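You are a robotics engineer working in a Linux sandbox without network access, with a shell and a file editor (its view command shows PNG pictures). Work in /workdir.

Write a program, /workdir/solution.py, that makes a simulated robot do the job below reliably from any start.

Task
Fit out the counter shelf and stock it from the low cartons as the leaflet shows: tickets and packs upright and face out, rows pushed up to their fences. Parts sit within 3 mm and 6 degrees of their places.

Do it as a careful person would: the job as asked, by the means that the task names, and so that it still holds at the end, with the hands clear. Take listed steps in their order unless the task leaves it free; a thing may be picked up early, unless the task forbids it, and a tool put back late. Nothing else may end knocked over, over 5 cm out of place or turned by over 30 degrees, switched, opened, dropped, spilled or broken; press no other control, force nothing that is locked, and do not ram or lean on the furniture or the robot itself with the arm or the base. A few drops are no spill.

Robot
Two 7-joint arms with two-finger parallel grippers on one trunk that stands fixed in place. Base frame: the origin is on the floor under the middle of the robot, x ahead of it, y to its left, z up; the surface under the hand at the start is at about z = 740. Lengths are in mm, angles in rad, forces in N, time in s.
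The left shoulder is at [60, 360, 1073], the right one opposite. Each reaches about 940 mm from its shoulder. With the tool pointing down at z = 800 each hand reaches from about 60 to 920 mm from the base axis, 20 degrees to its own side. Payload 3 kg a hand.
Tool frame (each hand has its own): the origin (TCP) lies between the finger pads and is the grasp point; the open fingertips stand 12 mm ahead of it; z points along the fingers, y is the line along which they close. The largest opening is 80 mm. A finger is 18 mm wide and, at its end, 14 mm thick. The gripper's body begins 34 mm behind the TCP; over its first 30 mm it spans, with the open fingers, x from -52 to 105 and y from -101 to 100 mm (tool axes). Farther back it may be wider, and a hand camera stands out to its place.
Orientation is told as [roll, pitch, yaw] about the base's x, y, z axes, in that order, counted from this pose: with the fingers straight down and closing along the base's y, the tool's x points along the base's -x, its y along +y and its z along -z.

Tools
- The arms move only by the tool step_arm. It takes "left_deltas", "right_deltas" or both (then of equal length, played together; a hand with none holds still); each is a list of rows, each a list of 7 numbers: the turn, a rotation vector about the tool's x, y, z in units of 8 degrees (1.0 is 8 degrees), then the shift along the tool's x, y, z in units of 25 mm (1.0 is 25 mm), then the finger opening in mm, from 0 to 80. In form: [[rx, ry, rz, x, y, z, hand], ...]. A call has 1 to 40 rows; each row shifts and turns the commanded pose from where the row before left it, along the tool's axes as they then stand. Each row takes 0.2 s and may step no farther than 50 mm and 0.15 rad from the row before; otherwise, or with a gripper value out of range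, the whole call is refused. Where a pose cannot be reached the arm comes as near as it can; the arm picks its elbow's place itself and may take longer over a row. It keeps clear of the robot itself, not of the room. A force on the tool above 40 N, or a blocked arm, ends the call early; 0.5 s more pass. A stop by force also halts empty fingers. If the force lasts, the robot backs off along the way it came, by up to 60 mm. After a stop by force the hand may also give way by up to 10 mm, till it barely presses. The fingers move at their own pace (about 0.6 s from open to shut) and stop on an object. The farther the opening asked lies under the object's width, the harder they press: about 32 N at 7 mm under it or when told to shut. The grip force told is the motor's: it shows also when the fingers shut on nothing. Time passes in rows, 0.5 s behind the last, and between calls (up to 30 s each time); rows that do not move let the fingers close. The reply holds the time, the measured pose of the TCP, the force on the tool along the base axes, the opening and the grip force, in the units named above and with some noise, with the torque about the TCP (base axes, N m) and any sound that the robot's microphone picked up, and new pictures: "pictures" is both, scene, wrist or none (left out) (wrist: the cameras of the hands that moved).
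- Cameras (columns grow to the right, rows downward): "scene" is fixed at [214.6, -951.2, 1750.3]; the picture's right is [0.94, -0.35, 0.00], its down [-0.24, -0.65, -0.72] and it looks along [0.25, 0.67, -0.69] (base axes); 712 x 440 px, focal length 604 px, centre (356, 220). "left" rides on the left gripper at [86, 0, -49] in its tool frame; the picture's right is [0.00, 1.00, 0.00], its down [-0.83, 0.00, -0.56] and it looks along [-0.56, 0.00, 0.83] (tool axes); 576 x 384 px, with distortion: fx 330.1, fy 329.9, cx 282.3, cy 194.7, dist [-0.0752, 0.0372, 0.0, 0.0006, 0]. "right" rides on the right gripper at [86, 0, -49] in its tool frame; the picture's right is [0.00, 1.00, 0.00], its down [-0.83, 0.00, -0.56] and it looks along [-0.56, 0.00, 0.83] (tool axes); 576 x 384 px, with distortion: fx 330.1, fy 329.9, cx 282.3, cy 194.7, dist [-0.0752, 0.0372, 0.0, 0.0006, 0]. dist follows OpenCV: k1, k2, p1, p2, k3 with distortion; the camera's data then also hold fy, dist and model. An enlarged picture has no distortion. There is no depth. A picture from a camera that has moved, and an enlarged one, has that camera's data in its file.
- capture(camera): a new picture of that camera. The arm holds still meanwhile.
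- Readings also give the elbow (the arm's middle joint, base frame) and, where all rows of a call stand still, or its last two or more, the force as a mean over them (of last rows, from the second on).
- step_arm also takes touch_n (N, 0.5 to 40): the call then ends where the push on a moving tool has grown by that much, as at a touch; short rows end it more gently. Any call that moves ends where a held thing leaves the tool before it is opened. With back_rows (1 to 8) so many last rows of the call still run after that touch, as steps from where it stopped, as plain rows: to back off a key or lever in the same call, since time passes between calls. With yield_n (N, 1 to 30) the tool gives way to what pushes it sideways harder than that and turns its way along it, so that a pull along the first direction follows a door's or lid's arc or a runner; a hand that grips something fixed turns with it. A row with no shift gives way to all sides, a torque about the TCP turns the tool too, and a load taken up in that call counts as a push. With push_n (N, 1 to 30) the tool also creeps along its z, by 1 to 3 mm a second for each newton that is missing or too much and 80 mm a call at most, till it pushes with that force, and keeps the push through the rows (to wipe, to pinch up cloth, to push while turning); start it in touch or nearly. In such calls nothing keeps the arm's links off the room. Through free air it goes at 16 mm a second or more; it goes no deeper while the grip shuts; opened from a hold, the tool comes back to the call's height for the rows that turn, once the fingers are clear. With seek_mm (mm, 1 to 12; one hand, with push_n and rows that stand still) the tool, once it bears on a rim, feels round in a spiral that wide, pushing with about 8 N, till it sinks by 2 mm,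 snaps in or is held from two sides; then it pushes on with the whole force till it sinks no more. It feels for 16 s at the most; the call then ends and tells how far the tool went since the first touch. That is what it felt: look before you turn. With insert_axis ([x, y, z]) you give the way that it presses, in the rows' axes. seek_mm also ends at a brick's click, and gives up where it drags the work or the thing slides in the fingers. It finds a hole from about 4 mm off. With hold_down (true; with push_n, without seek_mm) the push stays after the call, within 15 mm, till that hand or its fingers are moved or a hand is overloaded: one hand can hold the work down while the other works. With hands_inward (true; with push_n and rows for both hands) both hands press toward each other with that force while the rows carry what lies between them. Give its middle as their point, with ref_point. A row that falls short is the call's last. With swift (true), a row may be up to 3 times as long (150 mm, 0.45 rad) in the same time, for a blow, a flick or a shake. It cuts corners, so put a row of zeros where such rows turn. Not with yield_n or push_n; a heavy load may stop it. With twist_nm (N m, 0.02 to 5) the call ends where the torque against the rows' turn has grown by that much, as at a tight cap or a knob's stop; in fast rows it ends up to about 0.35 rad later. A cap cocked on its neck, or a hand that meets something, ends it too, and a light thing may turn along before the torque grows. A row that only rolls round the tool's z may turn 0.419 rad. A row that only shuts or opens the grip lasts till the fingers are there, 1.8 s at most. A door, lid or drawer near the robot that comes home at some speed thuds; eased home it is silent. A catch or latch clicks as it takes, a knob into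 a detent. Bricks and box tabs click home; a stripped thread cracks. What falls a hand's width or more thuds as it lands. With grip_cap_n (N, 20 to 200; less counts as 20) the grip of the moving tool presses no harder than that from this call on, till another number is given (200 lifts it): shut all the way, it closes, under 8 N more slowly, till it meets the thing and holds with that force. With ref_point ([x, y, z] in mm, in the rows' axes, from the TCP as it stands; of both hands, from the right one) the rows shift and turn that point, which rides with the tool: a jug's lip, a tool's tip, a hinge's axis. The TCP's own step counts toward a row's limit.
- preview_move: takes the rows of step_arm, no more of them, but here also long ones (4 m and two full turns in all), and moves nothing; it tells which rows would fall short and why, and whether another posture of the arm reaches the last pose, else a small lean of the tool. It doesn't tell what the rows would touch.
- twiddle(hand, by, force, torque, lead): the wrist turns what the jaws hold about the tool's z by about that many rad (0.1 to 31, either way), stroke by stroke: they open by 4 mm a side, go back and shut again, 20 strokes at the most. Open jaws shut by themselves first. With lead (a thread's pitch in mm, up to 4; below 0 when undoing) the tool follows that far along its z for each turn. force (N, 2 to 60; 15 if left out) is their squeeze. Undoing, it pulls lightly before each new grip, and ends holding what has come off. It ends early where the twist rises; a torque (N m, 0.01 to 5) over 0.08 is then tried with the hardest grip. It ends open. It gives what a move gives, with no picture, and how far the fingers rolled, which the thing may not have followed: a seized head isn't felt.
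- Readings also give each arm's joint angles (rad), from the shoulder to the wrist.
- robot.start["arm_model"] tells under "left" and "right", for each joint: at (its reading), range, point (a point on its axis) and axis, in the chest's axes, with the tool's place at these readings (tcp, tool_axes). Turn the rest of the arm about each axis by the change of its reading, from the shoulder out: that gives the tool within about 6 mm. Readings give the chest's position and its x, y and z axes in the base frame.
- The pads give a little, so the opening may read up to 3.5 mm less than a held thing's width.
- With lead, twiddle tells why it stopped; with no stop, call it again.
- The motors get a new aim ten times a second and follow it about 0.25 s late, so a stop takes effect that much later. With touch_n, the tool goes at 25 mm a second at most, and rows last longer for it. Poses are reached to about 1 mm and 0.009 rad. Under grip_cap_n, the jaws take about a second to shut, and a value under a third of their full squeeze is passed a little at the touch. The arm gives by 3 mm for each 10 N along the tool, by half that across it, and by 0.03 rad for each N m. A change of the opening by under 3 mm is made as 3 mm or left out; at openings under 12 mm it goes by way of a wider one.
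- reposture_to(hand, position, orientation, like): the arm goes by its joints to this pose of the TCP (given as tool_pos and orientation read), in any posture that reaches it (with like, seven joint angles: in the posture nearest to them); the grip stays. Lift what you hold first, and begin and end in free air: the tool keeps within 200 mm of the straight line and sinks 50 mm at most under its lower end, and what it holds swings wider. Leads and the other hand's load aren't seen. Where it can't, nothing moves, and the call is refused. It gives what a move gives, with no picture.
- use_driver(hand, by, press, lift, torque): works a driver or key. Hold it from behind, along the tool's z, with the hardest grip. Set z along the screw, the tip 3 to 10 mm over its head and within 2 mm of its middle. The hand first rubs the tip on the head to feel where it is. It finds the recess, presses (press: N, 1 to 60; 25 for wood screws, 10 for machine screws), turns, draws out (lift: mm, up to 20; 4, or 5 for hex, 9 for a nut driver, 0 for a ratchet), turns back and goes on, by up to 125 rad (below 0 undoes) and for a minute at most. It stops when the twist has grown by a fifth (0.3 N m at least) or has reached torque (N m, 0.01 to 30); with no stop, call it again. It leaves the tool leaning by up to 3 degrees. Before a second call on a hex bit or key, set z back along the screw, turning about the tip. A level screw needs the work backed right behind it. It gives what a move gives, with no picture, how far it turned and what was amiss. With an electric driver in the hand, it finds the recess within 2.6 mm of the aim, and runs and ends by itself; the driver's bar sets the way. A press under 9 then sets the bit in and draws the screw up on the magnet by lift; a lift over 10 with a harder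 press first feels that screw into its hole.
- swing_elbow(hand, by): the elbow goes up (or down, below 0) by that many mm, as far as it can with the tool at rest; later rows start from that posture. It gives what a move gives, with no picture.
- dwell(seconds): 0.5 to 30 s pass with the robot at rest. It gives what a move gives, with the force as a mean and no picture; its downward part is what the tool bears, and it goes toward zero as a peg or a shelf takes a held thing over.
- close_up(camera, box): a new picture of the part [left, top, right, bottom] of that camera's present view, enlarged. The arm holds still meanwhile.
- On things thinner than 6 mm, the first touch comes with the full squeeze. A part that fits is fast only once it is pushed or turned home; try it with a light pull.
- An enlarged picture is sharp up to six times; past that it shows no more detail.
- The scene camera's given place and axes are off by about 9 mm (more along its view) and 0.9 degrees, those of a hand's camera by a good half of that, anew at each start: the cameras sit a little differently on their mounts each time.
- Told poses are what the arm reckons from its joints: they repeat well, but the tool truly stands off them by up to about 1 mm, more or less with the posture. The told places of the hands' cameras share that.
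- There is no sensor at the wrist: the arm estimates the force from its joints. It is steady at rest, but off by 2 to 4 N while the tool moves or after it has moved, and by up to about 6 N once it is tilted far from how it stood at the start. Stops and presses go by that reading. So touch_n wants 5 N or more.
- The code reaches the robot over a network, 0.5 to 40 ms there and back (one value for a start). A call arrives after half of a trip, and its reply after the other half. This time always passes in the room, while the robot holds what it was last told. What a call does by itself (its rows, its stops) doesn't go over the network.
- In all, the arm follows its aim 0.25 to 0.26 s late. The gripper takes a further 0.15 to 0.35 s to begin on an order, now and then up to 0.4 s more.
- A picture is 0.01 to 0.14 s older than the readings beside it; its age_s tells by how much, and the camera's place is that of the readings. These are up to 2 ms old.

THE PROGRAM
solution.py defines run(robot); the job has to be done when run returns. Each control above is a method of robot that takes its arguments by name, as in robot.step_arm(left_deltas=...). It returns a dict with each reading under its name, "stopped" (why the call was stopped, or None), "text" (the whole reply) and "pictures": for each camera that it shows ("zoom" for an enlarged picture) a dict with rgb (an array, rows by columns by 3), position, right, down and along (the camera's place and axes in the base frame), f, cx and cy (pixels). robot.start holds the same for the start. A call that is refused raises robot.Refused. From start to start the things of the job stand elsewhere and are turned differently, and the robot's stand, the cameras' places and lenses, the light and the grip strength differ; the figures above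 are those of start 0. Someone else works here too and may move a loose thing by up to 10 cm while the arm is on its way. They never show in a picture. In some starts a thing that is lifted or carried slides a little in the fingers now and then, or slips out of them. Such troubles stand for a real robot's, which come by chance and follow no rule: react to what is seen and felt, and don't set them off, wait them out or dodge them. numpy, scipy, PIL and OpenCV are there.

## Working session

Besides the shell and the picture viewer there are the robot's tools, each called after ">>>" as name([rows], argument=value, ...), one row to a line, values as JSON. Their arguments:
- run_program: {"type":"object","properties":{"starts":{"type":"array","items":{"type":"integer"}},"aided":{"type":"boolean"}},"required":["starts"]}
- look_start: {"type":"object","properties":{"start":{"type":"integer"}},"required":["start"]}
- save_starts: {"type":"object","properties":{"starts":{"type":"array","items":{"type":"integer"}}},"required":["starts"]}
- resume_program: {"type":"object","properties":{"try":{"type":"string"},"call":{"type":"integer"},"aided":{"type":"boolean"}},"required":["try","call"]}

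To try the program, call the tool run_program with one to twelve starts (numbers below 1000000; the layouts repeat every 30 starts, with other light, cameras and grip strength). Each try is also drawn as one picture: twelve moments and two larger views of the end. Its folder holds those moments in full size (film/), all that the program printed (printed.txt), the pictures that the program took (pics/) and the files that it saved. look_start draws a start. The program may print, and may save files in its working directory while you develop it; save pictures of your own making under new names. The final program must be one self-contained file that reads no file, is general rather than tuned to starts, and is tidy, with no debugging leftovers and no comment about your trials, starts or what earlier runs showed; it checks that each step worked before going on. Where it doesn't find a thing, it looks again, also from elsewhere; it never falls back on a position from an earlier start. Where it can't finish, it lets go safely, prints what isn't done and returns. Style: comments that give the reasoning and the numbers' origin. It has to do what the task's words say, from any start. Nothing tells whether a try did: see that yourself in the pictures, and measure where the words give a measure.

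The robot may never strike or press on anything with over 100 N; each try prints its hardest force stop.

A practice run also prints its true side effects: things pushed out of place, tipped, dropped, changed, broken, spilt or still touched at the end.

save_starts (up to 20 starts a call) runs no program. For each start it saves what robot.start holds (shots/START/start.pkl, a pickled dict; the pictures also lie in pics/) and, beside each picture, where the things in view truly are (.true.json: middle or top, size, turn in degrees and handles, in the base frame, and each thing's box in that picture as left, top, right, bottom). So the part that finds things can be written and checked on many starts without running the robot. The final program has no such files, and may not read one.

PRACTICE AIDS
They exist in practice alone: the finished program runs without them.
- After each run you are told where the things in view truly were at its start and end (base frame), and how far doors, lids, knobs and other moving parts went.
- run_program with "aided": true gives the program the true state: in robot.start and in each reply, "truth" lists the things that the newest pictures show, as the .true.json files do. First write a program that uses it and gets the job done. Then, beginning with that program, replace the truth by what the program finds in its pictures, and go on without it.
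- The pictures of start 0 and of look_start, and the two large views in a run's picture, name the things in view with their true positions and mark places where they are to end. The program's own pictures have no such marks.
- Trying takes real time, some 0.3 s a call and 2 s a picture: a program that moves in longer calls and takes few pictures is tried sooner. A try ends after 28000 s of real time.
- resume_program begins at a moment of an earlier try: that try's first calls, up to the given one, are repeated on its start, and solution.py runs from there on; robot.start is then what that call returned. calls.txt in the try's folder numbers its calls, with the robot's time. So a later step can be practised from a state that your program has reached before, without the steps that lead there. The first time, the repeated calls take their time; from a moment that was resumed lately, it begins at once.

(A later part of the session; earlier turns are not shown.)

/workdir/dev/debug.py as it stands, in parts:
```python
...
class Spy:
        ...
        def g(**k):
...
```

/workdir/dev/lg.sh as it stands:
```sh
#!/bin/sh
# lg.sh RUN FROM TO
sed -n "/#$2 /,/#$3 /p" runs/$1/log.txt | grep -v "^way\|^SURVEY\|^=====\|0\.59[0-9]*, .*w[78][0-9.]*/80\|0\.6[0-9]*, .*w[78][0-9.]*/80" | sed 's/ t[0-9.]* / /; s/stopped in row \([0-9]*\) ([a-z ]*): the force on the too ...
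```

```bash
cd /workdir; dev/lg.sh 050_start76 285 470 118 | sed 's/ w[0-9.]*\/[0-9]* g[0-9.]*/ &/; s/ g[0-9.]* / /; s/{touch_n: /T/' | grep -v "^row\|^LANE\|reposture" | head -120
```

```text
#285 r n3 [492.5,-280.8,903.0] [0.236,-0.002,1.553] F[-2.1,-0.2,-1.8]  w43.7/44  heard: thud
ASTRAY drop
#286 r n1 [492.5,-280.8,903.0] [0.236,-0.002,1.553] F[-2.2,-0.2,-1.8]  w43.7/44  
  L296 0.98/0.35 [ 476 -279  773] [-1  0  6] 
see travel pack 298 0.65 [ 478.98 -279.09  804.82] -0.7 None
GAP 13.208439922090804 pocket pack
#299 r n7 [479.5,-224.8,862.4] [0.002,-0.007,1.557] F[-1.1,0.0,-0.1]  w39.8/40  
#300 r n1 [479.0,-224.1,822.6] [0.001,0.003,1.55] F[-2.0,-0.1,-1.7]  w39.8/40 T7} 
#301 r n11 [479.3,-223.8,802.8] [0.002,0.003,1.561] F[-0.6,-0.5,-0.7]  w39.8/40 T5.5} 
#302 r n2 [479.3,-223.8,802.9] [0.002,0.003,1.561] F[-1.1,-0.1,-1.3]  w0.0/0 {grip_cap_n: 20} 
#303 r n8 [492.8,-224.2,802.3] [0.002,0.003,1.561] F[-1.2,-0.3,0.8]  w0.0/0 T8} 
#304 r n2 [492.8,-224.2,802.3] [0.002,0.003,1.561] F[-1.3,-0.3,0.8]  w12.0/12  
#305 r n7 [493.4,-224.3,845.0] [0.002,0.003,1.561] F[-1.2,0.1,-1.5]  w12.0/12  
see travel pack 307 0.66 [ 478.17 -296.8   808.  ] 0.4 None
see travel pack 309 0.61 [ 477.81 -297.14  808.  ] 0.9 None
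#310 r n7 [478.1,-298.5,863.8] [-0.002,0.004,1.589] F[-2.9,1.1,-1.1]  w43.0/43  
#311 r n2 [477.8,-297.6,821.0] [0.002,0.004,1.59] F[-0.2,-0.2,1.7]  w43.0/43 T8} TOUCH2
ASTRAY the fingers did not get round it
#312 r n7 [476.5,-297.9,900.0] [-0.002,0.003,1.588] F[-2.0,0.2,-0.9]  w43.0/43  
  L322 0.95/0.32 [ 477 -296  773] [1 0 2] 
see travel pack 324 0.72 [ 478.22 -296.63  805.22] 1.4 None
GAP 12.029622903563165 pocket pack
#325 r n7 [478.4,-339.4,862.9] [0.0,-0.005,1.601] F[-3.9,1.8,0.2]  w40.0/40  
#326 r n1 [479.4,-338.1,822.1] [0.0,0.005,1.591] F[-1.6,-0.4,-0.8]  w40.0/40 T7} 
#327 r n10 [480.4,-337.7,802.3] [0.0,-0.004,1.6] F[-1.0,2.1,-1.7]  w40.0/40 T5.5} 
#328 r n2 [480.5,-337.7,802.3] [0.0,-0.004,1.6] F[-0.7,2.0,-1.6]  w35.6/0 {grip_cap_n: 20} 
#329 r n8 [496.0,-337.0,802.3] [0.0,-0.002,1.6] F[-1.0,-0.1,1.0]  w35.6/0 T8} 
#330 r n2 [495.9,-337.0,802.3] [0.0,-0.002,1.6] F[-0.7,0.0,0.7]  w38.6/39  
#331 r n7 [495.6,-337.8,844.8] [0.0,-0.002,1.6] F[-1.2,0.7,-0.4]  w38.6/39  
see travel pack 333 0.7 [ 494.47 -296.4   808.  ] 2.7 None
#334 r n7 [494.0,-297.3,863.6] [-0.005,0.002,1.621] F[-1.0,0.5,-0.5]  w42.6/43  
#335 r n2 [494.5,-297.7,801.9] [0.002,-0.002,1.616] F[-1.4,1.1,-2.3]  w42.6/43 T8} 
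#336 r n2 [494.5,-297.7,802.0] [0.002,-0.002,1.616] F[-1.1,1.1,-2.4]  w35.6/0 {grip_cap_n: 20} 
#337 r n4 [493.9,-297.9,816.7] [0.002,-0.002,1.616] F[-2.7,1.8,-3.2]  w35.6/0  
#338 r n4 [494.0,-297.5,904.9] [0.003,-0.002,1.618] F[-1.2,0.3,-2.0]  w35.6/0  
#339 r n22 [492.4,179.0,904.9] [-0.002,0.0,1.566] F[-2.6,-1.3,-2.4]  w35.6/0  
#340 r n3 [485.7,180.3,840.4] [-0.002,0.002,1.575] F[-0.3,0.6,-1.7]  w35.6/0 T7} 
#341 r n10 [486.7,181.3,826.0] [-0.002,0.0,1.575] F[-2.1,-0.1,-0.4]  w35.6/0 T5.5} TOUCH10
touch [1.   1.16 0.41]
#342 r n2 [485.7,180.1,826.0] [-0.002,0.0,1.575] F[-2.1,0.4,-1.1]  w38.6/39  
#343 r n7 [486.1,180.2,868.0] [-0.002,0.0,1.575] F[-0.6,0.4,0.7]  w38.6/39  
#346 r n24 [402.6,-620.9,1052.3] [-0.004,0.003,0.803] F[-0.4,-0.9,-0.6]  w80.0/80  
see travel pack 349 0.52 [ 302.84 -282.04  808.  ] 1.3 err [-1.16  0.96  0.  ] yaw 1.0 tilt 0
#350 l n18 [303.4,-283.1,863.1] [-0.004,-0.002,-1.545] F[-0.5,-1.5,-0.9]  w43.0/43  
#351 l n2 [303.3,-283.1,800.1] [-0.005,0.0,-1.553] F[-1.5,-0.5,0.1]  w43.0/43 T8} 
#352 l n2 [303.3,-283.1,801.1] [-0.005,0.0,-1.553] F[-1.6,-0.3,0.1]  w35.9/0 {grip_cap_n: 20} 
#353 l n4 [303.3,-282.8,815.9] [-0.003,0.0,-1.553] F[-1.6,0.4,-1.6]  w35.9/0  
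#354 l n4 [303.1,-282.7,892.3] [-0.326,-0.002,-1.555] F[-0.5,0.7,-1.0]  w35.9/0  
#355 l n3 [303.6,-283.4,892.1] [-0.325,-0.002,-1.553] F[-0.2,1.1,0.1]  w43.7/44  
ASTRAY drop
#356 l n1 [303.5,-283.6,899.3] [-0.325,-0.002,-1.553] F[-0.7,0.7,-0.4]  w43.7/44  
  L366 0.78/0.40 [ 319 -280  763] [-2  0 91] err [-1  1  1] y-4 t90
CARTON 0.11117260903120041 [ 426.9  -283.94  772.  ] -90.9254356776272
#369 l n24 [405.3,618.5,1048.2] [-0.002,-0.002,-0.804] F[-0.8,-0.5,0.4]  w79.8/80  
see pocket pack 372 0.58 [ 430.02 -283.26  810.  ] -179.9 None
#373 r n29 [430.5,-284.5,866.1] [-0.002,-0.005,-1.569] F[-1.9,0.4,-0.9]  w40.9/41  
#374 r n2 [430.0,-284.5,843.3] [-0.003,-0.005,-1.569] F[-2.0,0.1,1.0]  w40.9/41 T8} TOUCH1
ASTRAY the fingers did not get round it
#375 r n5 [429.2,-284.2,900.5] [-0.002,-0.005,-1.569] F[-1.7,-0.3,-1.6]  w40.9/41  
#376 r n20 [399.9,-621.9,1048.2] [0.006,-0.005,0.798] F[-0.7,0.7,0.5]  w40.9/41  
see travel pack 379 0.58 [461.97 419.79 808.  ] -13.9 err [-1.03  1.79  0.  ] yaw -14.0 tilt 0
#380 l n7 [463.1,418.5,862.3] [0.004,-0.003,-1.814] F[0.2,0.3,0.8]  w42.8/43  
#381 l n2 [462.2,418.4,801.3] [0.004,-0.001,-1.814] F[0.0,-0.9,0.9]  w42.8/43 T8} 
#382 l n2 [462.2,418.3,801.1] [0.004,-0.001,-1.814] F[0.2,-0.9,1.0]  w35.9/0 {grip_cap_n: 20} 
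#383 l n4 [461.9,418.5,816.2] [0.004,-0.001,-1.814] F[-0.2,-0.7,-2.0]  w35.9/0  
#384 l n4 [462.5,418.4,904.4] [0.002,-0.003,-1.814] F[0.0,0.2,-1.2]  w35.9/0  
#385 l n12 [540.6,179.8,903.4] [-0.005,0.004,-1.576] F[-1.3,0.6,-1.6]  w35.9/0  
#386 l n3 [537.7,180.4,840.9] [0.002,-0.001,-1.567] F[-0.7,-0.3,-0.7]  w35.9/0 T7} 
#387 l n10 [537.7,179.8,825.1] [0.002,-0.001,-1.567] F[-0.8,-0.2,1.3]  w35.9/0 T5.5} TOUCH10
touch [ 0.04 -0.24 -0.59]
#388 l n2 [537.7,179.8,825.1] [0.002,-0.001,-1.567] F[-0.5,-0.5,1.1]  w38.9/39  
#389 l n7 [537.7,180.2,867.0] [0.002,-0.001,-1.567] F[-0.7,-0.4,0.7]  w38.9/39  
#392 l n17 [569.5,179.7,862.2] [0.002,0.145,0.005] F[-1.4,-0.1,-0.1]  w52.4/52  
#393 l n2 [570.2,180.3,800.2] [0.003,0.136,0.005] F[-1.2,-0.5,1.6]  w52.4/52 T8} 
#394 l n7 [550.2,180.3,799.5] [-0.005,0.134,-0.005] F[1.0,0.6,1.4]  w52.4/52 T8} 
pushed [ 0.47  0.27 -0.24]
#395 l n6 [556.7,181.0,856.8] [-0.005,0.134,-0.005] F[-0.6,-0.3,-0.6]  w52.4/52  
  L407 0.84/0.31 [ 318 -281  760] [-1  0 90] err [-2  0 -2] y-4 t90
CARTON 0.10460054874420166 [ 426.28 -283.89  772.  ] -90.93158613466451
see lavender pack 413 0.59 [ 555.12 -284.87  830.  ] 1.8 None
#414 r n7 [554.1,-285.8,885.4] [-0.003,0.005,1.599] F[-1.0,0.4,-2.2]  w37.0/37  
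#415 r n2 [554.4,-285.4,823.2] [-0.002,-0.002,1.601] F[-0.3,-0.3,-1.3]  w37.0/37 T8} 
#416 r n2 [554.6,-285.4,822.3] [0.007,-0.002,1.601] F[-0.7,-0.5,-1.4]  w29.9/0 {grip_cap_n: 20} 
#417 r n4 [554.4,-285.6,837.6] [0.005,-0.002,1.6] F[-1.6,0.3,-2.4]  w29.9/0  
#418 r n5 [554.2,-285.7,945.2] [-0.262,-0.005,1.6] F[-0.8,-1.6,-3.4]  w29.9/0  
#419 r n3 [554.2,-285.7,945.4] [-0.264,-0.005,1.6] F[-0.8,-1.6,-1.4]  w37.7/38  
ASTRAY drop
#420 r n1 [554.2,-285.7,945.4] [-0.264,-0.005,1.6] F[-0.7,-1.7,-1.4]  w37.7/38  
TROUBLE it has fallen and could not be stood up
#421 r n1 [554.2,-285.7,945.4] [-0.264,-0.005,1.6] F[-0.8,-1.7,-1.3]  w37.7/38  
#422 r n11 [400.1,-622.0,1050.8] [0.0,-0.002,0.803] F[-1.6,0.0,-0.3]  w37.7/38  
  L433 0.82/0.31 [ 318 -281  761] [-1  0 89] err [-2  0 -1] y-4 t90
CARTON 0.11173118650913239 [ 428.56 -284.13  772.  ] 88.9620815866609
#436 l n24 [400.7,619.2,1050.6] [0.001,0.002,-0.801] F[-0.1,-0.5,0.4]  w80.0/80  
see lavender pack 439 0.21 [ 378.19 -294.63  830.  ] 173.0 None
see lavender pack 441 0.36 [ 398.21 -285.89  830.  ] -5.0 None
see lavender pack 443 0.37 [ 398.66 -285.76  830.  ] -6.3 None
#444 r n7 [398.5,-287.1,885.5] [-0.002,-0.005,1.463] F[-0.9,-0.3,0.9]  w37.0/37  
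#445 r n2 [397.2,-286.3,822.3] [-0.002,-0.004,1.464] F[-1.2,-0.7,-1.1]  w37.0/37 T8} 
#446 r n2 [397.4,-286.1,823.1] [0.0,-0.004,1.463] F[-2.2,-0.1,0.6]  w33.1/0 {grip_cap_n: 20} 
ASTRAY the fingers did not close on it
#447 r n7 [397.6,-286.3,900.0] [0.0,-0.004,1.463] F[-1.7,1.4,-0.4]  w37.0/37  
TROUBLE it has fallen and could not be stood up
#448 r n1 [398.0,-286.2,901.0] [0.0,-0.004,1.463] F[-1.3,1.3,-0.3]  w37.0/37  
#449 r n11 [397.8,-620.6,1051.5] [-0.002,0.002,0.794] F[-1.1,2.3,-0.1]  w37.0/37  
  L460 0.84/0.37 [ 319 -280  762] [-3  0 92] err [-1  1  0] y-4 t90
CARTON 0.11506928503513336 [ 428.42 -284.35  772.  ] 88.96103098684053
#463 l n18 [319.3,-281.5,870.3] [0.002,-0.006,-0.043] F[-0.4,0.1,0.0]  w31.5/32  
#464 l n2 [319.6,-280.9,802.5] [0.001,0.002,-0.047] F[-0.5,-0.7,1.6]  w31.5/32 T7} 
#465 l n13 [319.8,-281.1,792.1] [0.001,0.002,-0.047] F[-0.3,-0.7,1.4]  w31.5/32 T5.5} TOUCH8
#466 l n1 [319.9,-280.7,823.4] [0.001,0.002,-0.047] F[-0.8,-0.4,0.2]  w31.5/32  
#467 l n19 [339.8,-285.5,842.4] [-0.461,-0.017,-1.62] F[-7.1,6.0,34.6]  w57.5/62  
TROUBLE the left arm does not reach [ 337. -281.  827.]
#468 l n5 [339.0,-283.2,882.5] [-0.497,-0.002,-1.622] F[-0.3,-0.5,1.2]  w61.4/62  
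TROUBLE the left arm does not reach [ 339. -284.  900.]
#469 l n2 [338.8,-283.2,898.6] [-0.497,-0.002,-1.622] F[0.4,-1.8,0.6]  w61.4/62  
TROUBLE it has fallen and could not be stood up
#470 l n1 [339.1,-283.2,900.0] [-0.497,-0.002,-1.622] F[0.4,-1.6,1.0]  w61.4/62  
```

```bash
cd /workdir && cat > dev/lg2.sh <<'E'
#!/bin/sh
dev/lg.sh $1 $2 $3 125 | sed 's/ g[0-9.]* / /; s/{touch_n: /T/; s/\[-\?0\.0[0-9]*,-\?0\.0[0-9]*,/[/' | grep -v "^row\|^LANE\|reposture"
E
chmod +x dev/lg2.sh; dev/lg2.sh 051_start79 381 425; grep "^TIP\|^PROP\|^GAP\|^CARTON\|^  L" runs/051_start79/log.txt | cut -c1-100
```

```text
  L381 0.97/0.25 [610 472 773] [-10   0   4] err [ 0  1 -3] y-10 t0
see travel pack 383 0.61 [611.12 471.78 805.1 ] -9.4 err [ 1.12  0.78 -2.9 ] yaw -10.0 tilt 0
GAP 14.377203633288786 pocket pack
#384 l n7 [601.7,416.6,861.3] [-1.73] F[-0.9,0.4,-0.2] w39.7/40  
#385 l n1 [600.9,416.4,821.9] [-1.735] F[-1.5,-1.6,1.0] w39.7/40 T7} 
#386 l n11 [600.5,417.0,802.0] [-1.735] F[0.3,0.6,1.8] w39.7/40 T5.5} 
#387 l n2 [600.5,417.0,802.0] [-1.735] F[0.1,1.8,0.6] w0.0/0 {grip_cap_n: 20} 
#388 l n7 [614.0,414.5,802.0] [-1.735] F[-3.8,-0.8,0.2] w0.0/0 T8} 
#389 l n2 [614.0,414.5,802.0] [-1.735] F[-3.8,-0.7,0.1] w12.0/12  
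#390 l n7 [613.4,414.5,844.2] [-1.735] F[-1.9,-0.6,-0.1] w12.0/12  
see travel pack 392 0.65 [614.07 490.08 808.  ] -11.3 err [ 1.07 -0.92  0.  ] yaw -12.0 tilt 0
see travel pack 394 0.58 [613.01 490.72 808.  ] -11.5 err [ 0.01 -0.28  0.  ] yaw -12.0 tilt 0
#395 l n7 [612.2,491.2,862.7] [-1.769] F[-1.5,-0.6,-1.5] w42.9/43  
#396 l n2 [612.9,491.8,820.3] [-1.769] F[0.4,1.2,0.4] w42.9/43 T8} TOUCH2
ASTRAY the fingers did not get round it
#397 l n7 [612.1,491.0,899.2] [-1.769] F[0.7,0.8,-1.1] w42.9/43  
  L407 0.96/0.24 [613 491 773] [-13   0   2] err [ 0  0 -3] y-12 t0
see travel pack 409 0.6 [613.07 490.72 805.15] -11.5 err [ 0.07 -0.28 -2.85] yaw -12.0 tilt 0
GAP 12.336709332464693 pocket pack
#410 l n7 [619.6,529.5,860.6] [-1.768] F[-0.1,0.2,-1.5] w39.8/40  
#411 l n1 [619.7,529.1,822.3] [-1.768] F[-0.1,0.1,0.7] w39.8/40 T7} 
#412 l n11 [619.9,529.0,801.5] [-1.777] F[-1.2,-0.7,2.2] w39.8/40 T5.5} 
#413 l n2 [620.0,529.0,801.6] [-1.777] F[-1.7,-1.1,2.1] w35.8/0 {grip_cap_n: 20} 
#414 l n8 [635.5,526.1,801.4] [-1.777] F[-1.5,-0.8,0.8] w35.8/0 T8} 
#415 l n2 [635.5,526.2,801.4] [-1.777] F[-1.4,-0.7,1.2] w38.7/39  
#416 l n7 [635.2,526.4,843.7] [-1.777] F[-1.5,1.0,-1.1] w38.7/39  
see travel pack 418 0.58 [628.31 487.36 808.  ] -11.3 err [ 0.31 -0.64  0.  ] yaw -11.0 tilt 0
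#419 l n7 [628.1,487.7,862.4] [-1.768] F[-1.7,-0.8,-0.3] w42.9/43  
#420 l n2 [626.8,488.2,802.1] [-1.768] F[-1.0,0.2,-1.6] w42.9/43 T8} 
#421 l n2 [627.0,487.8,801.7] [-1.768] F[-0.5,1.4,-0.4] w35.7/0 {grip_cap_n: 20} 
#422 l n4 [627.0,488.0,816.9] [-1.768] F[-1.5,0.8,-2.4] w35.7/0  
#423 l n4 [627.2,488.0,904.6] [-1.768] F[-0.3,-1.3,-3.2] w35.7/0  
#424 l n12 [677.5,229.3,905.7] [-1.579] F[-0.3,2.9,0.0] w35.7/0  
#425 l n3 [673.8,229.7,840.3] [-1.57] F[-0.6,0.5,0.9] w35.7/0 T7} 
  L261 0.99/0.35 [ 655 -245  773] [-2  1 -6] 
GAP 11.944921063484571 lavender pack
  L308 0.89/0.34 [ 463 -245  774] [-18   0  13] err [ 1  1 -4] y-16 t21
PROPPED 4.15149337401283
TIP 21.772396214971284 23.749494492866763 811.9514933740129
  L326 0.94/0.27 [ 449 -240  773] [-17   1   3] err [-1  1 -3] y-16 t0
GAP 28.017034566985615 lavender pack
  L381 0.97/0.25 [610 472 773] [-10   0   4] err [ 0  1 -3] y-10 t0
GAP 14.377203633288786 pocket pack
  L407 0.96/0.24 [613 491 773] [-13   0   2] err [ 0  0 -3] y-12 t0
GAP 12.336709332464693 pocket pack
  L477 0.89/0.18 [548 489 775] [-12   0   4] err [-1  0 -2] y-12 t0
GAP 15.907545254744264 lavender pack
  L530 0.85/0.00 [769 478 776] [-4  0 23] err [ 1  0 -3] y-4 t23
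TIP 22.544964715146772 21.037511025421818 813.1254143028776
  L545 0.94/0.08 [751 479 775] [-4  0  6] err [-2  0 -2] y-5 t0
GAP 30.336413278453733 lavender pack
  L620 1.01/0.28 [ 482 -244  757] [ -9   2 -92] err [ 0 -1 -2] y-10 t90
CARTON 0.23658302426338196 [ 569.47 -243.74  772.  ] 89.42464743871473
  L637 1.13/0.33 [ 517 -242  758] [ -1   0 -90] err [ 0  0 -1] y-2 t90
CARTON 0.26162460446357727 [ 569.9  -243.52  772.  ] 89.4891120064777
  L678 0.80/0.13 [ 570 -242  785] [-1 -1 -2] err [ 1  1 -2] y-1 t0
GAP 163.34574494086888 lavender pack
  L715 1.15/0.37 [441  25 770] [-102    1  -93] 
  L727 1.24/0.40 [443  25 769] [-101    1  -90] 
CARTON 0.08253459632396698 [393.77  82.34 772.  ] 89.25306447387045
  L768 0.74/0.31 [431 -31 799] [-101   -1   -2] 
GAP inf None
```

```bash
cd /workdir && wc -l src/*.py && cat build.sh dev/x.sh dev/ed.py && cat src/10_base.py
```

```text
  322 src/10_base.py
  235 src/20_shelf.py
  157 src/30_things.py
  164 src/40_handling.py
  228 src/45_finding.py
  218 src/50_righting.py
  563 src/60_job.py
 1887 total
#!/bin/sh
# ./build.sh [debug]
cd /workdir; if [ -n "$1" ]; then cat src/*.py dev/debug.py > solution.py; else cat src/*.py > solution.py; fi; python3 -m py_compile solution.py
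#!/bin/sh
# x.sh EXPFILE : build an experiment
cd /workdir; cat src/*.py dev/debug.py dev/resume.py dev/drops.py $1 > solution.py; python3 -m py_compile solution.py
def sub(f,a,b):
    f='/workdir/'+f; s=open(f).read(); assert s.count(a)==1,(f,a,s.count(a)); open(f,'w').write(s.replace(a,b))
def cut(f,a,b,new):
    f='/workdir/'+f; s=open(f).read(); i=s.index(a); j=s.index(b,i) if b else len(s); open(f,'w').write(s[:i]+new+s[j:])
B,SH,T,H,J='src/10_base.py','src/20_shelf.py','src/30_things.py','src/40_handling.py','src/60_job.py'
F,R='src/45_finding.py','src/50_righting.py'
from collections import namedtuple

import cv2
import numpy as np
from scipy.ndimage import gaussian_filter, gaussian_filter1d, map_coordinates
from scipy.optimize import least_squares, minimize
from scipy.spatial.transform import Rotation

# ---------------------------------------------------------------- geometry

UP = np.array([0.0, 0.0, 1.0])


class Frame:
    """A rigid placement: an origin, and a matrix whose columns are its axes."""

    def __init__(self, origin=(0, 0, 0), axes=None):
        self.origin = np.array(origin, float)
        self.axes = np.eye(3) if axes is None else np.array(axes, float)

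    @staticmethod
    def at(x=0.0, y=0.0, z=0.0, yaw=0.0, pitch=0.0, roll=0.0):
        return Frame((x, y, z), Rotation.from_euler("xyz", [roll, pitch, yaw]).as_matrix())

    @staticmethod
    def twist(six):
        """From a shift and a rotation vector."""
        return Frame(six[:3], Rotation.from_rotvec(six[3:]).as_matrix())

    def __matmul__(self, other):
        return Frame(self(other.origin), self.axes @ other.axes)

    def __call__(self, points):
        return np.asarray(points, float) @ self.axes.T + self.origin

    def inverse(self):
        return Frame(-self.origin @ self.axes, self.axes.T)

    def shifted(self, by):
        return Frame(self.origin + by, self.axes)

    def at_height(self, z):
        return Frame([*self.origin[:2], z], self.axes)

    @property
    def yaw(self):
        return np.arctan2(self.axes[1, 0], self.axes[0, 0])


def wrap(angle, period=2 * np.pi):
    return (angle + period / 2) % period - period / 2


def unit(vectors):
    return vectors / (np.linalg.norm(vectors, axis=-1, keepdims=True) + 1e-12)


def hidden(eye, points, boxes):
    """Which points lie behind one of the boxes (frame, half sizes), seen from the eye."""
    behind = np.zeros(len(points), bool)
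    for frame, half in boxes:
        into = frame.inverse()
        start = into(eye)
        way = into(points) - start + 1e-9
        a, b = (-np.array(half) - start) / way, (np.array(half) - start) / way
        enter, leave = np.minimum(a, b).max(1), np.maximum(a, b).min(1)
        behind |= (enter < leave) & (enter < 1) & (leave > 0)
    return behind


class Trouble(Exception):
    """A step did not work out; the text says how."""


class Astray(Trouble):
    """A thing of this kind has left the hand or its place; the frame is where it last was."""

    def __init__(self, text, kind, frame):
        super().__init__(text)
        self.kind, self.frame = kind, frame


# ---------------------------------------------------------------- the robot

FINGERS_DOWN = Frame(axes=np.diag([-1.0, 1.0, -1.0]))   # the tool at roll = pitch = yaw = 0
CAMERA_LEAN = 0.5975                                     # of the hand camera, toward the fingers
CAMERA = Frame([86, 0, -49], np.transpose([[0, 1, 0],
                                           [-np.cos(CAMERA_LEAN), 0, -np.sin(CAMERA_LEAN)],
                                           [-np.sin(CAMERA_LEAN), 0, np.cos(CAMERA_LEAN)]]))
TIP = 12.0                                               # the fingertips, ahead of the TCP
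ROW_MM, ROW_RAD, MAX_ROWS = 45.0, 0.14, 40               # a little under step_arm's limits
WRIST_BACK, WRIST_ASIDE = 207.0, 88.0                    # the wrist's middle, from the TCP
WRIST_SPAN = (222.0, 712.0)                              # from the shoulder, inside the elbow's stops
NEAR, REACH = 312.0, 795.0                               # the same for the TCP with the fingers down
ELBOW_UP = (0.0, -0.4, 0.0, 2.6, 0.0, 0.9, -0.8)
TRUNK_X = 290.0                                          # the wrist stays this far ahead of the trunk
CLEAR_Z = 900.0                                          # an empty hand passes over everything


def hand(x, y, z, yaw=0.0, pitch=0.0, roll=0.0):
    """A tool pose, with its angles counted as the robot tells them."""
    return Frame.at(x, y, z, yaw, pitch, roll) @ FINGERS_DOWN


class Picture:
    """A hand camera's picture. Its pose is the told one, corrected by the arm's mount."""

    def __init__(self, data, arm):
        self.arm, self.width = arm, arm.width
        self.rgb = np.asarray(data["rgb"], np.float32)
        self.grey = self.rgb.mean(2)
        axes = np.transpose([data["right"], data["down"], data["along"]])
        self.told = Frame(data["position"], Rotation.from_matrix(axes).as_matrix())
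        self.tool = self.told @ CAMERA.inverse()
        self.focal = np.array([data["f"], data.get("fy", data["f"])])
        self.centre = np.array([data["cx"], data["cy"]]) - 0.5   # told from the pixel's corner
        self.dist = data.get("dist", np.zeros(5))
        self.size = np.array(self.grey.shape[::-1])

    @property
    def eye(self):
        return self.told(self.arm.mount[:3])

    def project(self, points, mount=None):
        """Pixels of points; those outside the lens's field land far off the picture."""
        camera = self.told @ Frame.twist(self.arm.mount if mount is None else mount)
        q = camera.inverse()(points)
        depth = np.maximum(q[..., 2], 1e-3)
        x, y = np.clip(q[..., 0] / depth, -3, 3), np.clip(q[..., 1] / depth, -3, 3)
        k1, k2, p1, p2, k3 = self.dist
        r = np.minimum(x * x + y * y, 2.0)
        bent = np.stack([x * k + 2 * p1 * x * y + p2 * (r + 2 * x * x),
                         y * k + 2 * p2 * x * y + p1 * (r + 2 * y * y)], -1)
        return self.centre + self.focal * bent

    def inside(self, pixels, margin=0):
        return np.all((pixels >= margin) & (pixels <= self.size - 1 - margin), -1)

    def fingers(self):
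        """Boxes round this hand's own fingers, which hide what is behind them."""
        return [(self.tool @ Frame([0, side * (self.width / 2 + 16), -12]), (15, 20, 28))
                for side in (-1, 1)]

    def clear(self, boxes=()):
        """1 for the pixels that show neither the fingers nor one of these boxes."""
        mask = np.ones(self.grey.shape, np.float32)
        corners = np.reshape(np.meshgrid(*[(-1, 1)] * 3), (3, 8)).T
        for frame, half in [*self.fingers(), *boxes]:
            cv2.fillConvexPoly(mask, cv2.convexHull(np.int32(self.project(frame(corners * half)))), 0)
        return mask

    def sample(self, image, points):
        """The image's values at a grid of points in the room, and which of them are in view."""
        pixels = self.project(points).astype(np.float32)
        values = cv2.remap(image, pixels[..., 0], pixels[..., 1], cv2.INTER_LINEAR,
                           borderMode=cv2.BORDER_REPLICATE)
        return values, self.inside(pixels)


class Arm:
    """One arm, moved to poses in the base frame."""

    def __init__(self, robot, name):
        self.robot, self.name = robot, name
        self.side = 1 if name == "left" else -1
        self.shoulder = np.array([60.0, self.side * 360.0, 1073.0])
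        self.reply = robot.start
        self.opening = 80.0
        self.mount = np.zeros(6)     # how the camera sits off its told pose
        self.shelf = None            # the shelf's frame as this arm reckons it
        self.cast = np.ones(3)       # the camera's colour cast
        self.load = None             # what the fingers hold
        self.bias = Frame()
        self.picture(robot.start["pictures"][name])

    def read(self, what):
        return np.array(self.reply[f"{self.name}_{what}"], float)

    @property
    def width(self):
        return float(self.read("grip_width"))

    @property
    def force(self):
        return self.read("contact_force")

    @property
    def told(self):
        return hand(*self.read("tool_pos"), *self.read("orientation")[::-1])

    @property
    def pose(self):
        return Frame(self.told.origin + self.bias.origin, self.bias.axes @ self.told.axes)

    def picture(self, data):
        # The tool's readings stand off the camera's by a steady millimetre or so. Everything is
        # measured by camera, so the readings are brought into line with it.
        picture = Picture(data, self)
        self.bias = Frame(picture.tool.origin - self.told.origin, picture.tool.axes @ self.told.axes.T)
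        return picture

    def look(self):
        """A picture after a short rest, since pictures are a little older than their pose."""
        self.step([[0.0] * 6], pictures="wrist")
        return self.picture(self.reply["pictures"][self.name])

    def step(self, rows, **options):
        """Plays rows at the present opening; returns why they were stopped, or None."""
        rows = [[float(v) for v in row] + [float(min(self.opening, 80))] for row in rows]
        for first in range(0, len(rows), MAX_ROWS):
            deltas = {f"{self.name}_deltas": rows[first:first + MAX_ROWS]}
            self.reply = self.robot.step_arm(**deltas, **options)
            self.check_load()
            if self.reply["stopped"] or "out of reach" in self.reply["text"]:
                break
        return self.reply["stopped"]

    def check_load(self):
        load = self.load
        if load and ("left the tool" in str(self.reply["stopped"]) or self.width < 0.6 * load.width):
            self.load = None
            raise Astray("it slipped out of the fingers", load.kind, self.pose @ load.grip.inverse())

    def angles(self, pose):
        """Roll, pitch and yaw; the yaw is cut where the wrist's joint has its stop."""
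        roll, pitch, yaw = Rotation.from_matrix((pose @ FINGERS_DOWN).axes).as_euler("xyz")
        middle = -self.side * 1.0
        return np.array([roll, pitch, middle + wrap(yaw - middle)])

    def between(self, start, goal, pace=ROW_MM):
        """Poses along the straight line from start to goal, a row apart."""
        angles = self.angles(start)
        shift, turn = goal.origin - start.origin, self.angles(goal) - angles
        count = int(max(np.linalg.norm(shift) / pace, np.abs(turn).sum() / ROW_RAD)) + 1
        return [hand(*(start.origin + share * shift), *(angles + share * turn)[::-1])
                for share in np.arange(1, count + 1) / count]

    def feel(self, *poses, pace=ROW_MM, **options):
        """Moves through the poses, pace mm a row at most; returns whether something stopped it."""
        rows, last = [], self.pose
        for goal in poses:
            for pose in self.between(last, goal, pace):
                step, last = last.inverse() @ pose, pose
                rows.append([*Rotation.from_matrix(step.axes).as_rotvec(degrees=True) / 8,
                             *step.origin / 25])
        stopped = bool(self.step(rows, **options))
        if not stopped and "push_n" not in options and np.linalg.norm(self.pose.origin - last.origin) > 10:
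            raise Trouble(f"the {self.name} arm does not reach {last.origin.round()}")
        return stopped

    def touch_down(self, *poses):
        """Goes through the poses, slowly to the last; returns whether it touched something. The
        force reading may start up falsely on the quick part, so the slow part is always tried."""
        self.feel(*poses[:-1], touch_n=7)
        return self.feel(poses[-1], pace=2, touch_n=5.5)

    def move(self, *poses, pace=ROW_MM):
        """Moves through free air."""
        if self.feel(*poses, pace=pace):
            raise Trouble(f"the {self.name} arm was stopped: {self.reply['stopped']}")

    def stretch(self, place):
        """How far out from the shoulder a place lies."""
        return np.linalg.norm((place.origin - self.shoulder)[:2])

    def reaches(self, pose):
        """Whether the hand can work in this pose and above it."""
        return NEAR < self.stretch(pose) < REACH and self.excess(pose) <= 0

    def excess(self, pose, margin=0.0):
        """By how much the wrist would be too far from the shoulder, or (below 0) too near."""
        offset = pose([0, 0, -WRIST_BACK]) - self.shoulder
        x, y, z = offset @ pose.axes
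        span = np.hypot(z, np.hypot(x, y) - WRIST_ASIDE)
        return span - np.clip(span, WRIST_SPAN[0] + margin, WRIST_SPAN[1] - margin)

    def awkwardness(self, pose):
        """Roughly how many mm a pose is out of bounds: by the arm's reach, by bringing the wrist
        near the trunk, or by the wrist's stop."""
        twist = abs(self.angles(pose)[2] + self.side * 1.0)
        return (abs(self.excess(pose, 12)) + max(0, TRUNK_X - pose([0, 0, -WRIST_BACK])[0])
                + 200 * max(0, twist - 2.8))

    def within_reach(self, pose):
        """The pose, moved level to or from the shoulder as far as the arm needs."""
        outward = unit((pose([0, 0, -WRIST_BACK]) - self.shoulder) * [1, 1, 0])
        for _ in range(4):
            pose = pose.shifted(-self.excess(pose) * outward)
        return pose

    def way_to(self, goal, height=CLEAR_Z):
        """The poses of a way that leads up, across at a safe height, and down."""
        up, over = (pose.at_height(max(pose.origin[2], height)) for pose in (self.pose, goal))
        return [*map(self.within_reach, [up, *self.between(up, over)]), goal]

    def take_posture(self, joints):
        """Keeps the tool's pose, with the arm as near to these joint angles as it can be."""
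        try:
            self.reply = self.robot.reposture_to(
                hand=self.name, position=self.read("tool_pos").tolist(),
                orientation=self.read("orientation").tolist(), like=list(joints))
        except self.robot.Refused:
            pass

    def look_down(self, eye, yaw=0.0):
        """A picture straight down from this point, or from as near to it as the arm comes. The
        hand has to lean for that; it leans whichever way keeps the wrist within reach."""
        tilted = [hand(0, 0, 0, yaw - self.side * quarter * np.pi / 2, CAMERA_LEAN) for quarter in (1, 0, 2, -1)]
        goal = self.within_reach(min((pose.shifted(eye - pose(CAMERA(self.mount[:3]))) for pose in tilted),
                                     key=self.awkwardness))
        step = self.pose.inverse() @ goal
        near = np.linalg.norm(step.origin) < 70 and step.axes[0, 0] > 0.98
        self.opening = 80.0
        self.move(*([goal] if near else self.way_to(goal)))
        return self.look()

    def grip(self, opening, **options):
        self.opening = opening
        self.step([[0.0] * 6] * 2, **options)
```

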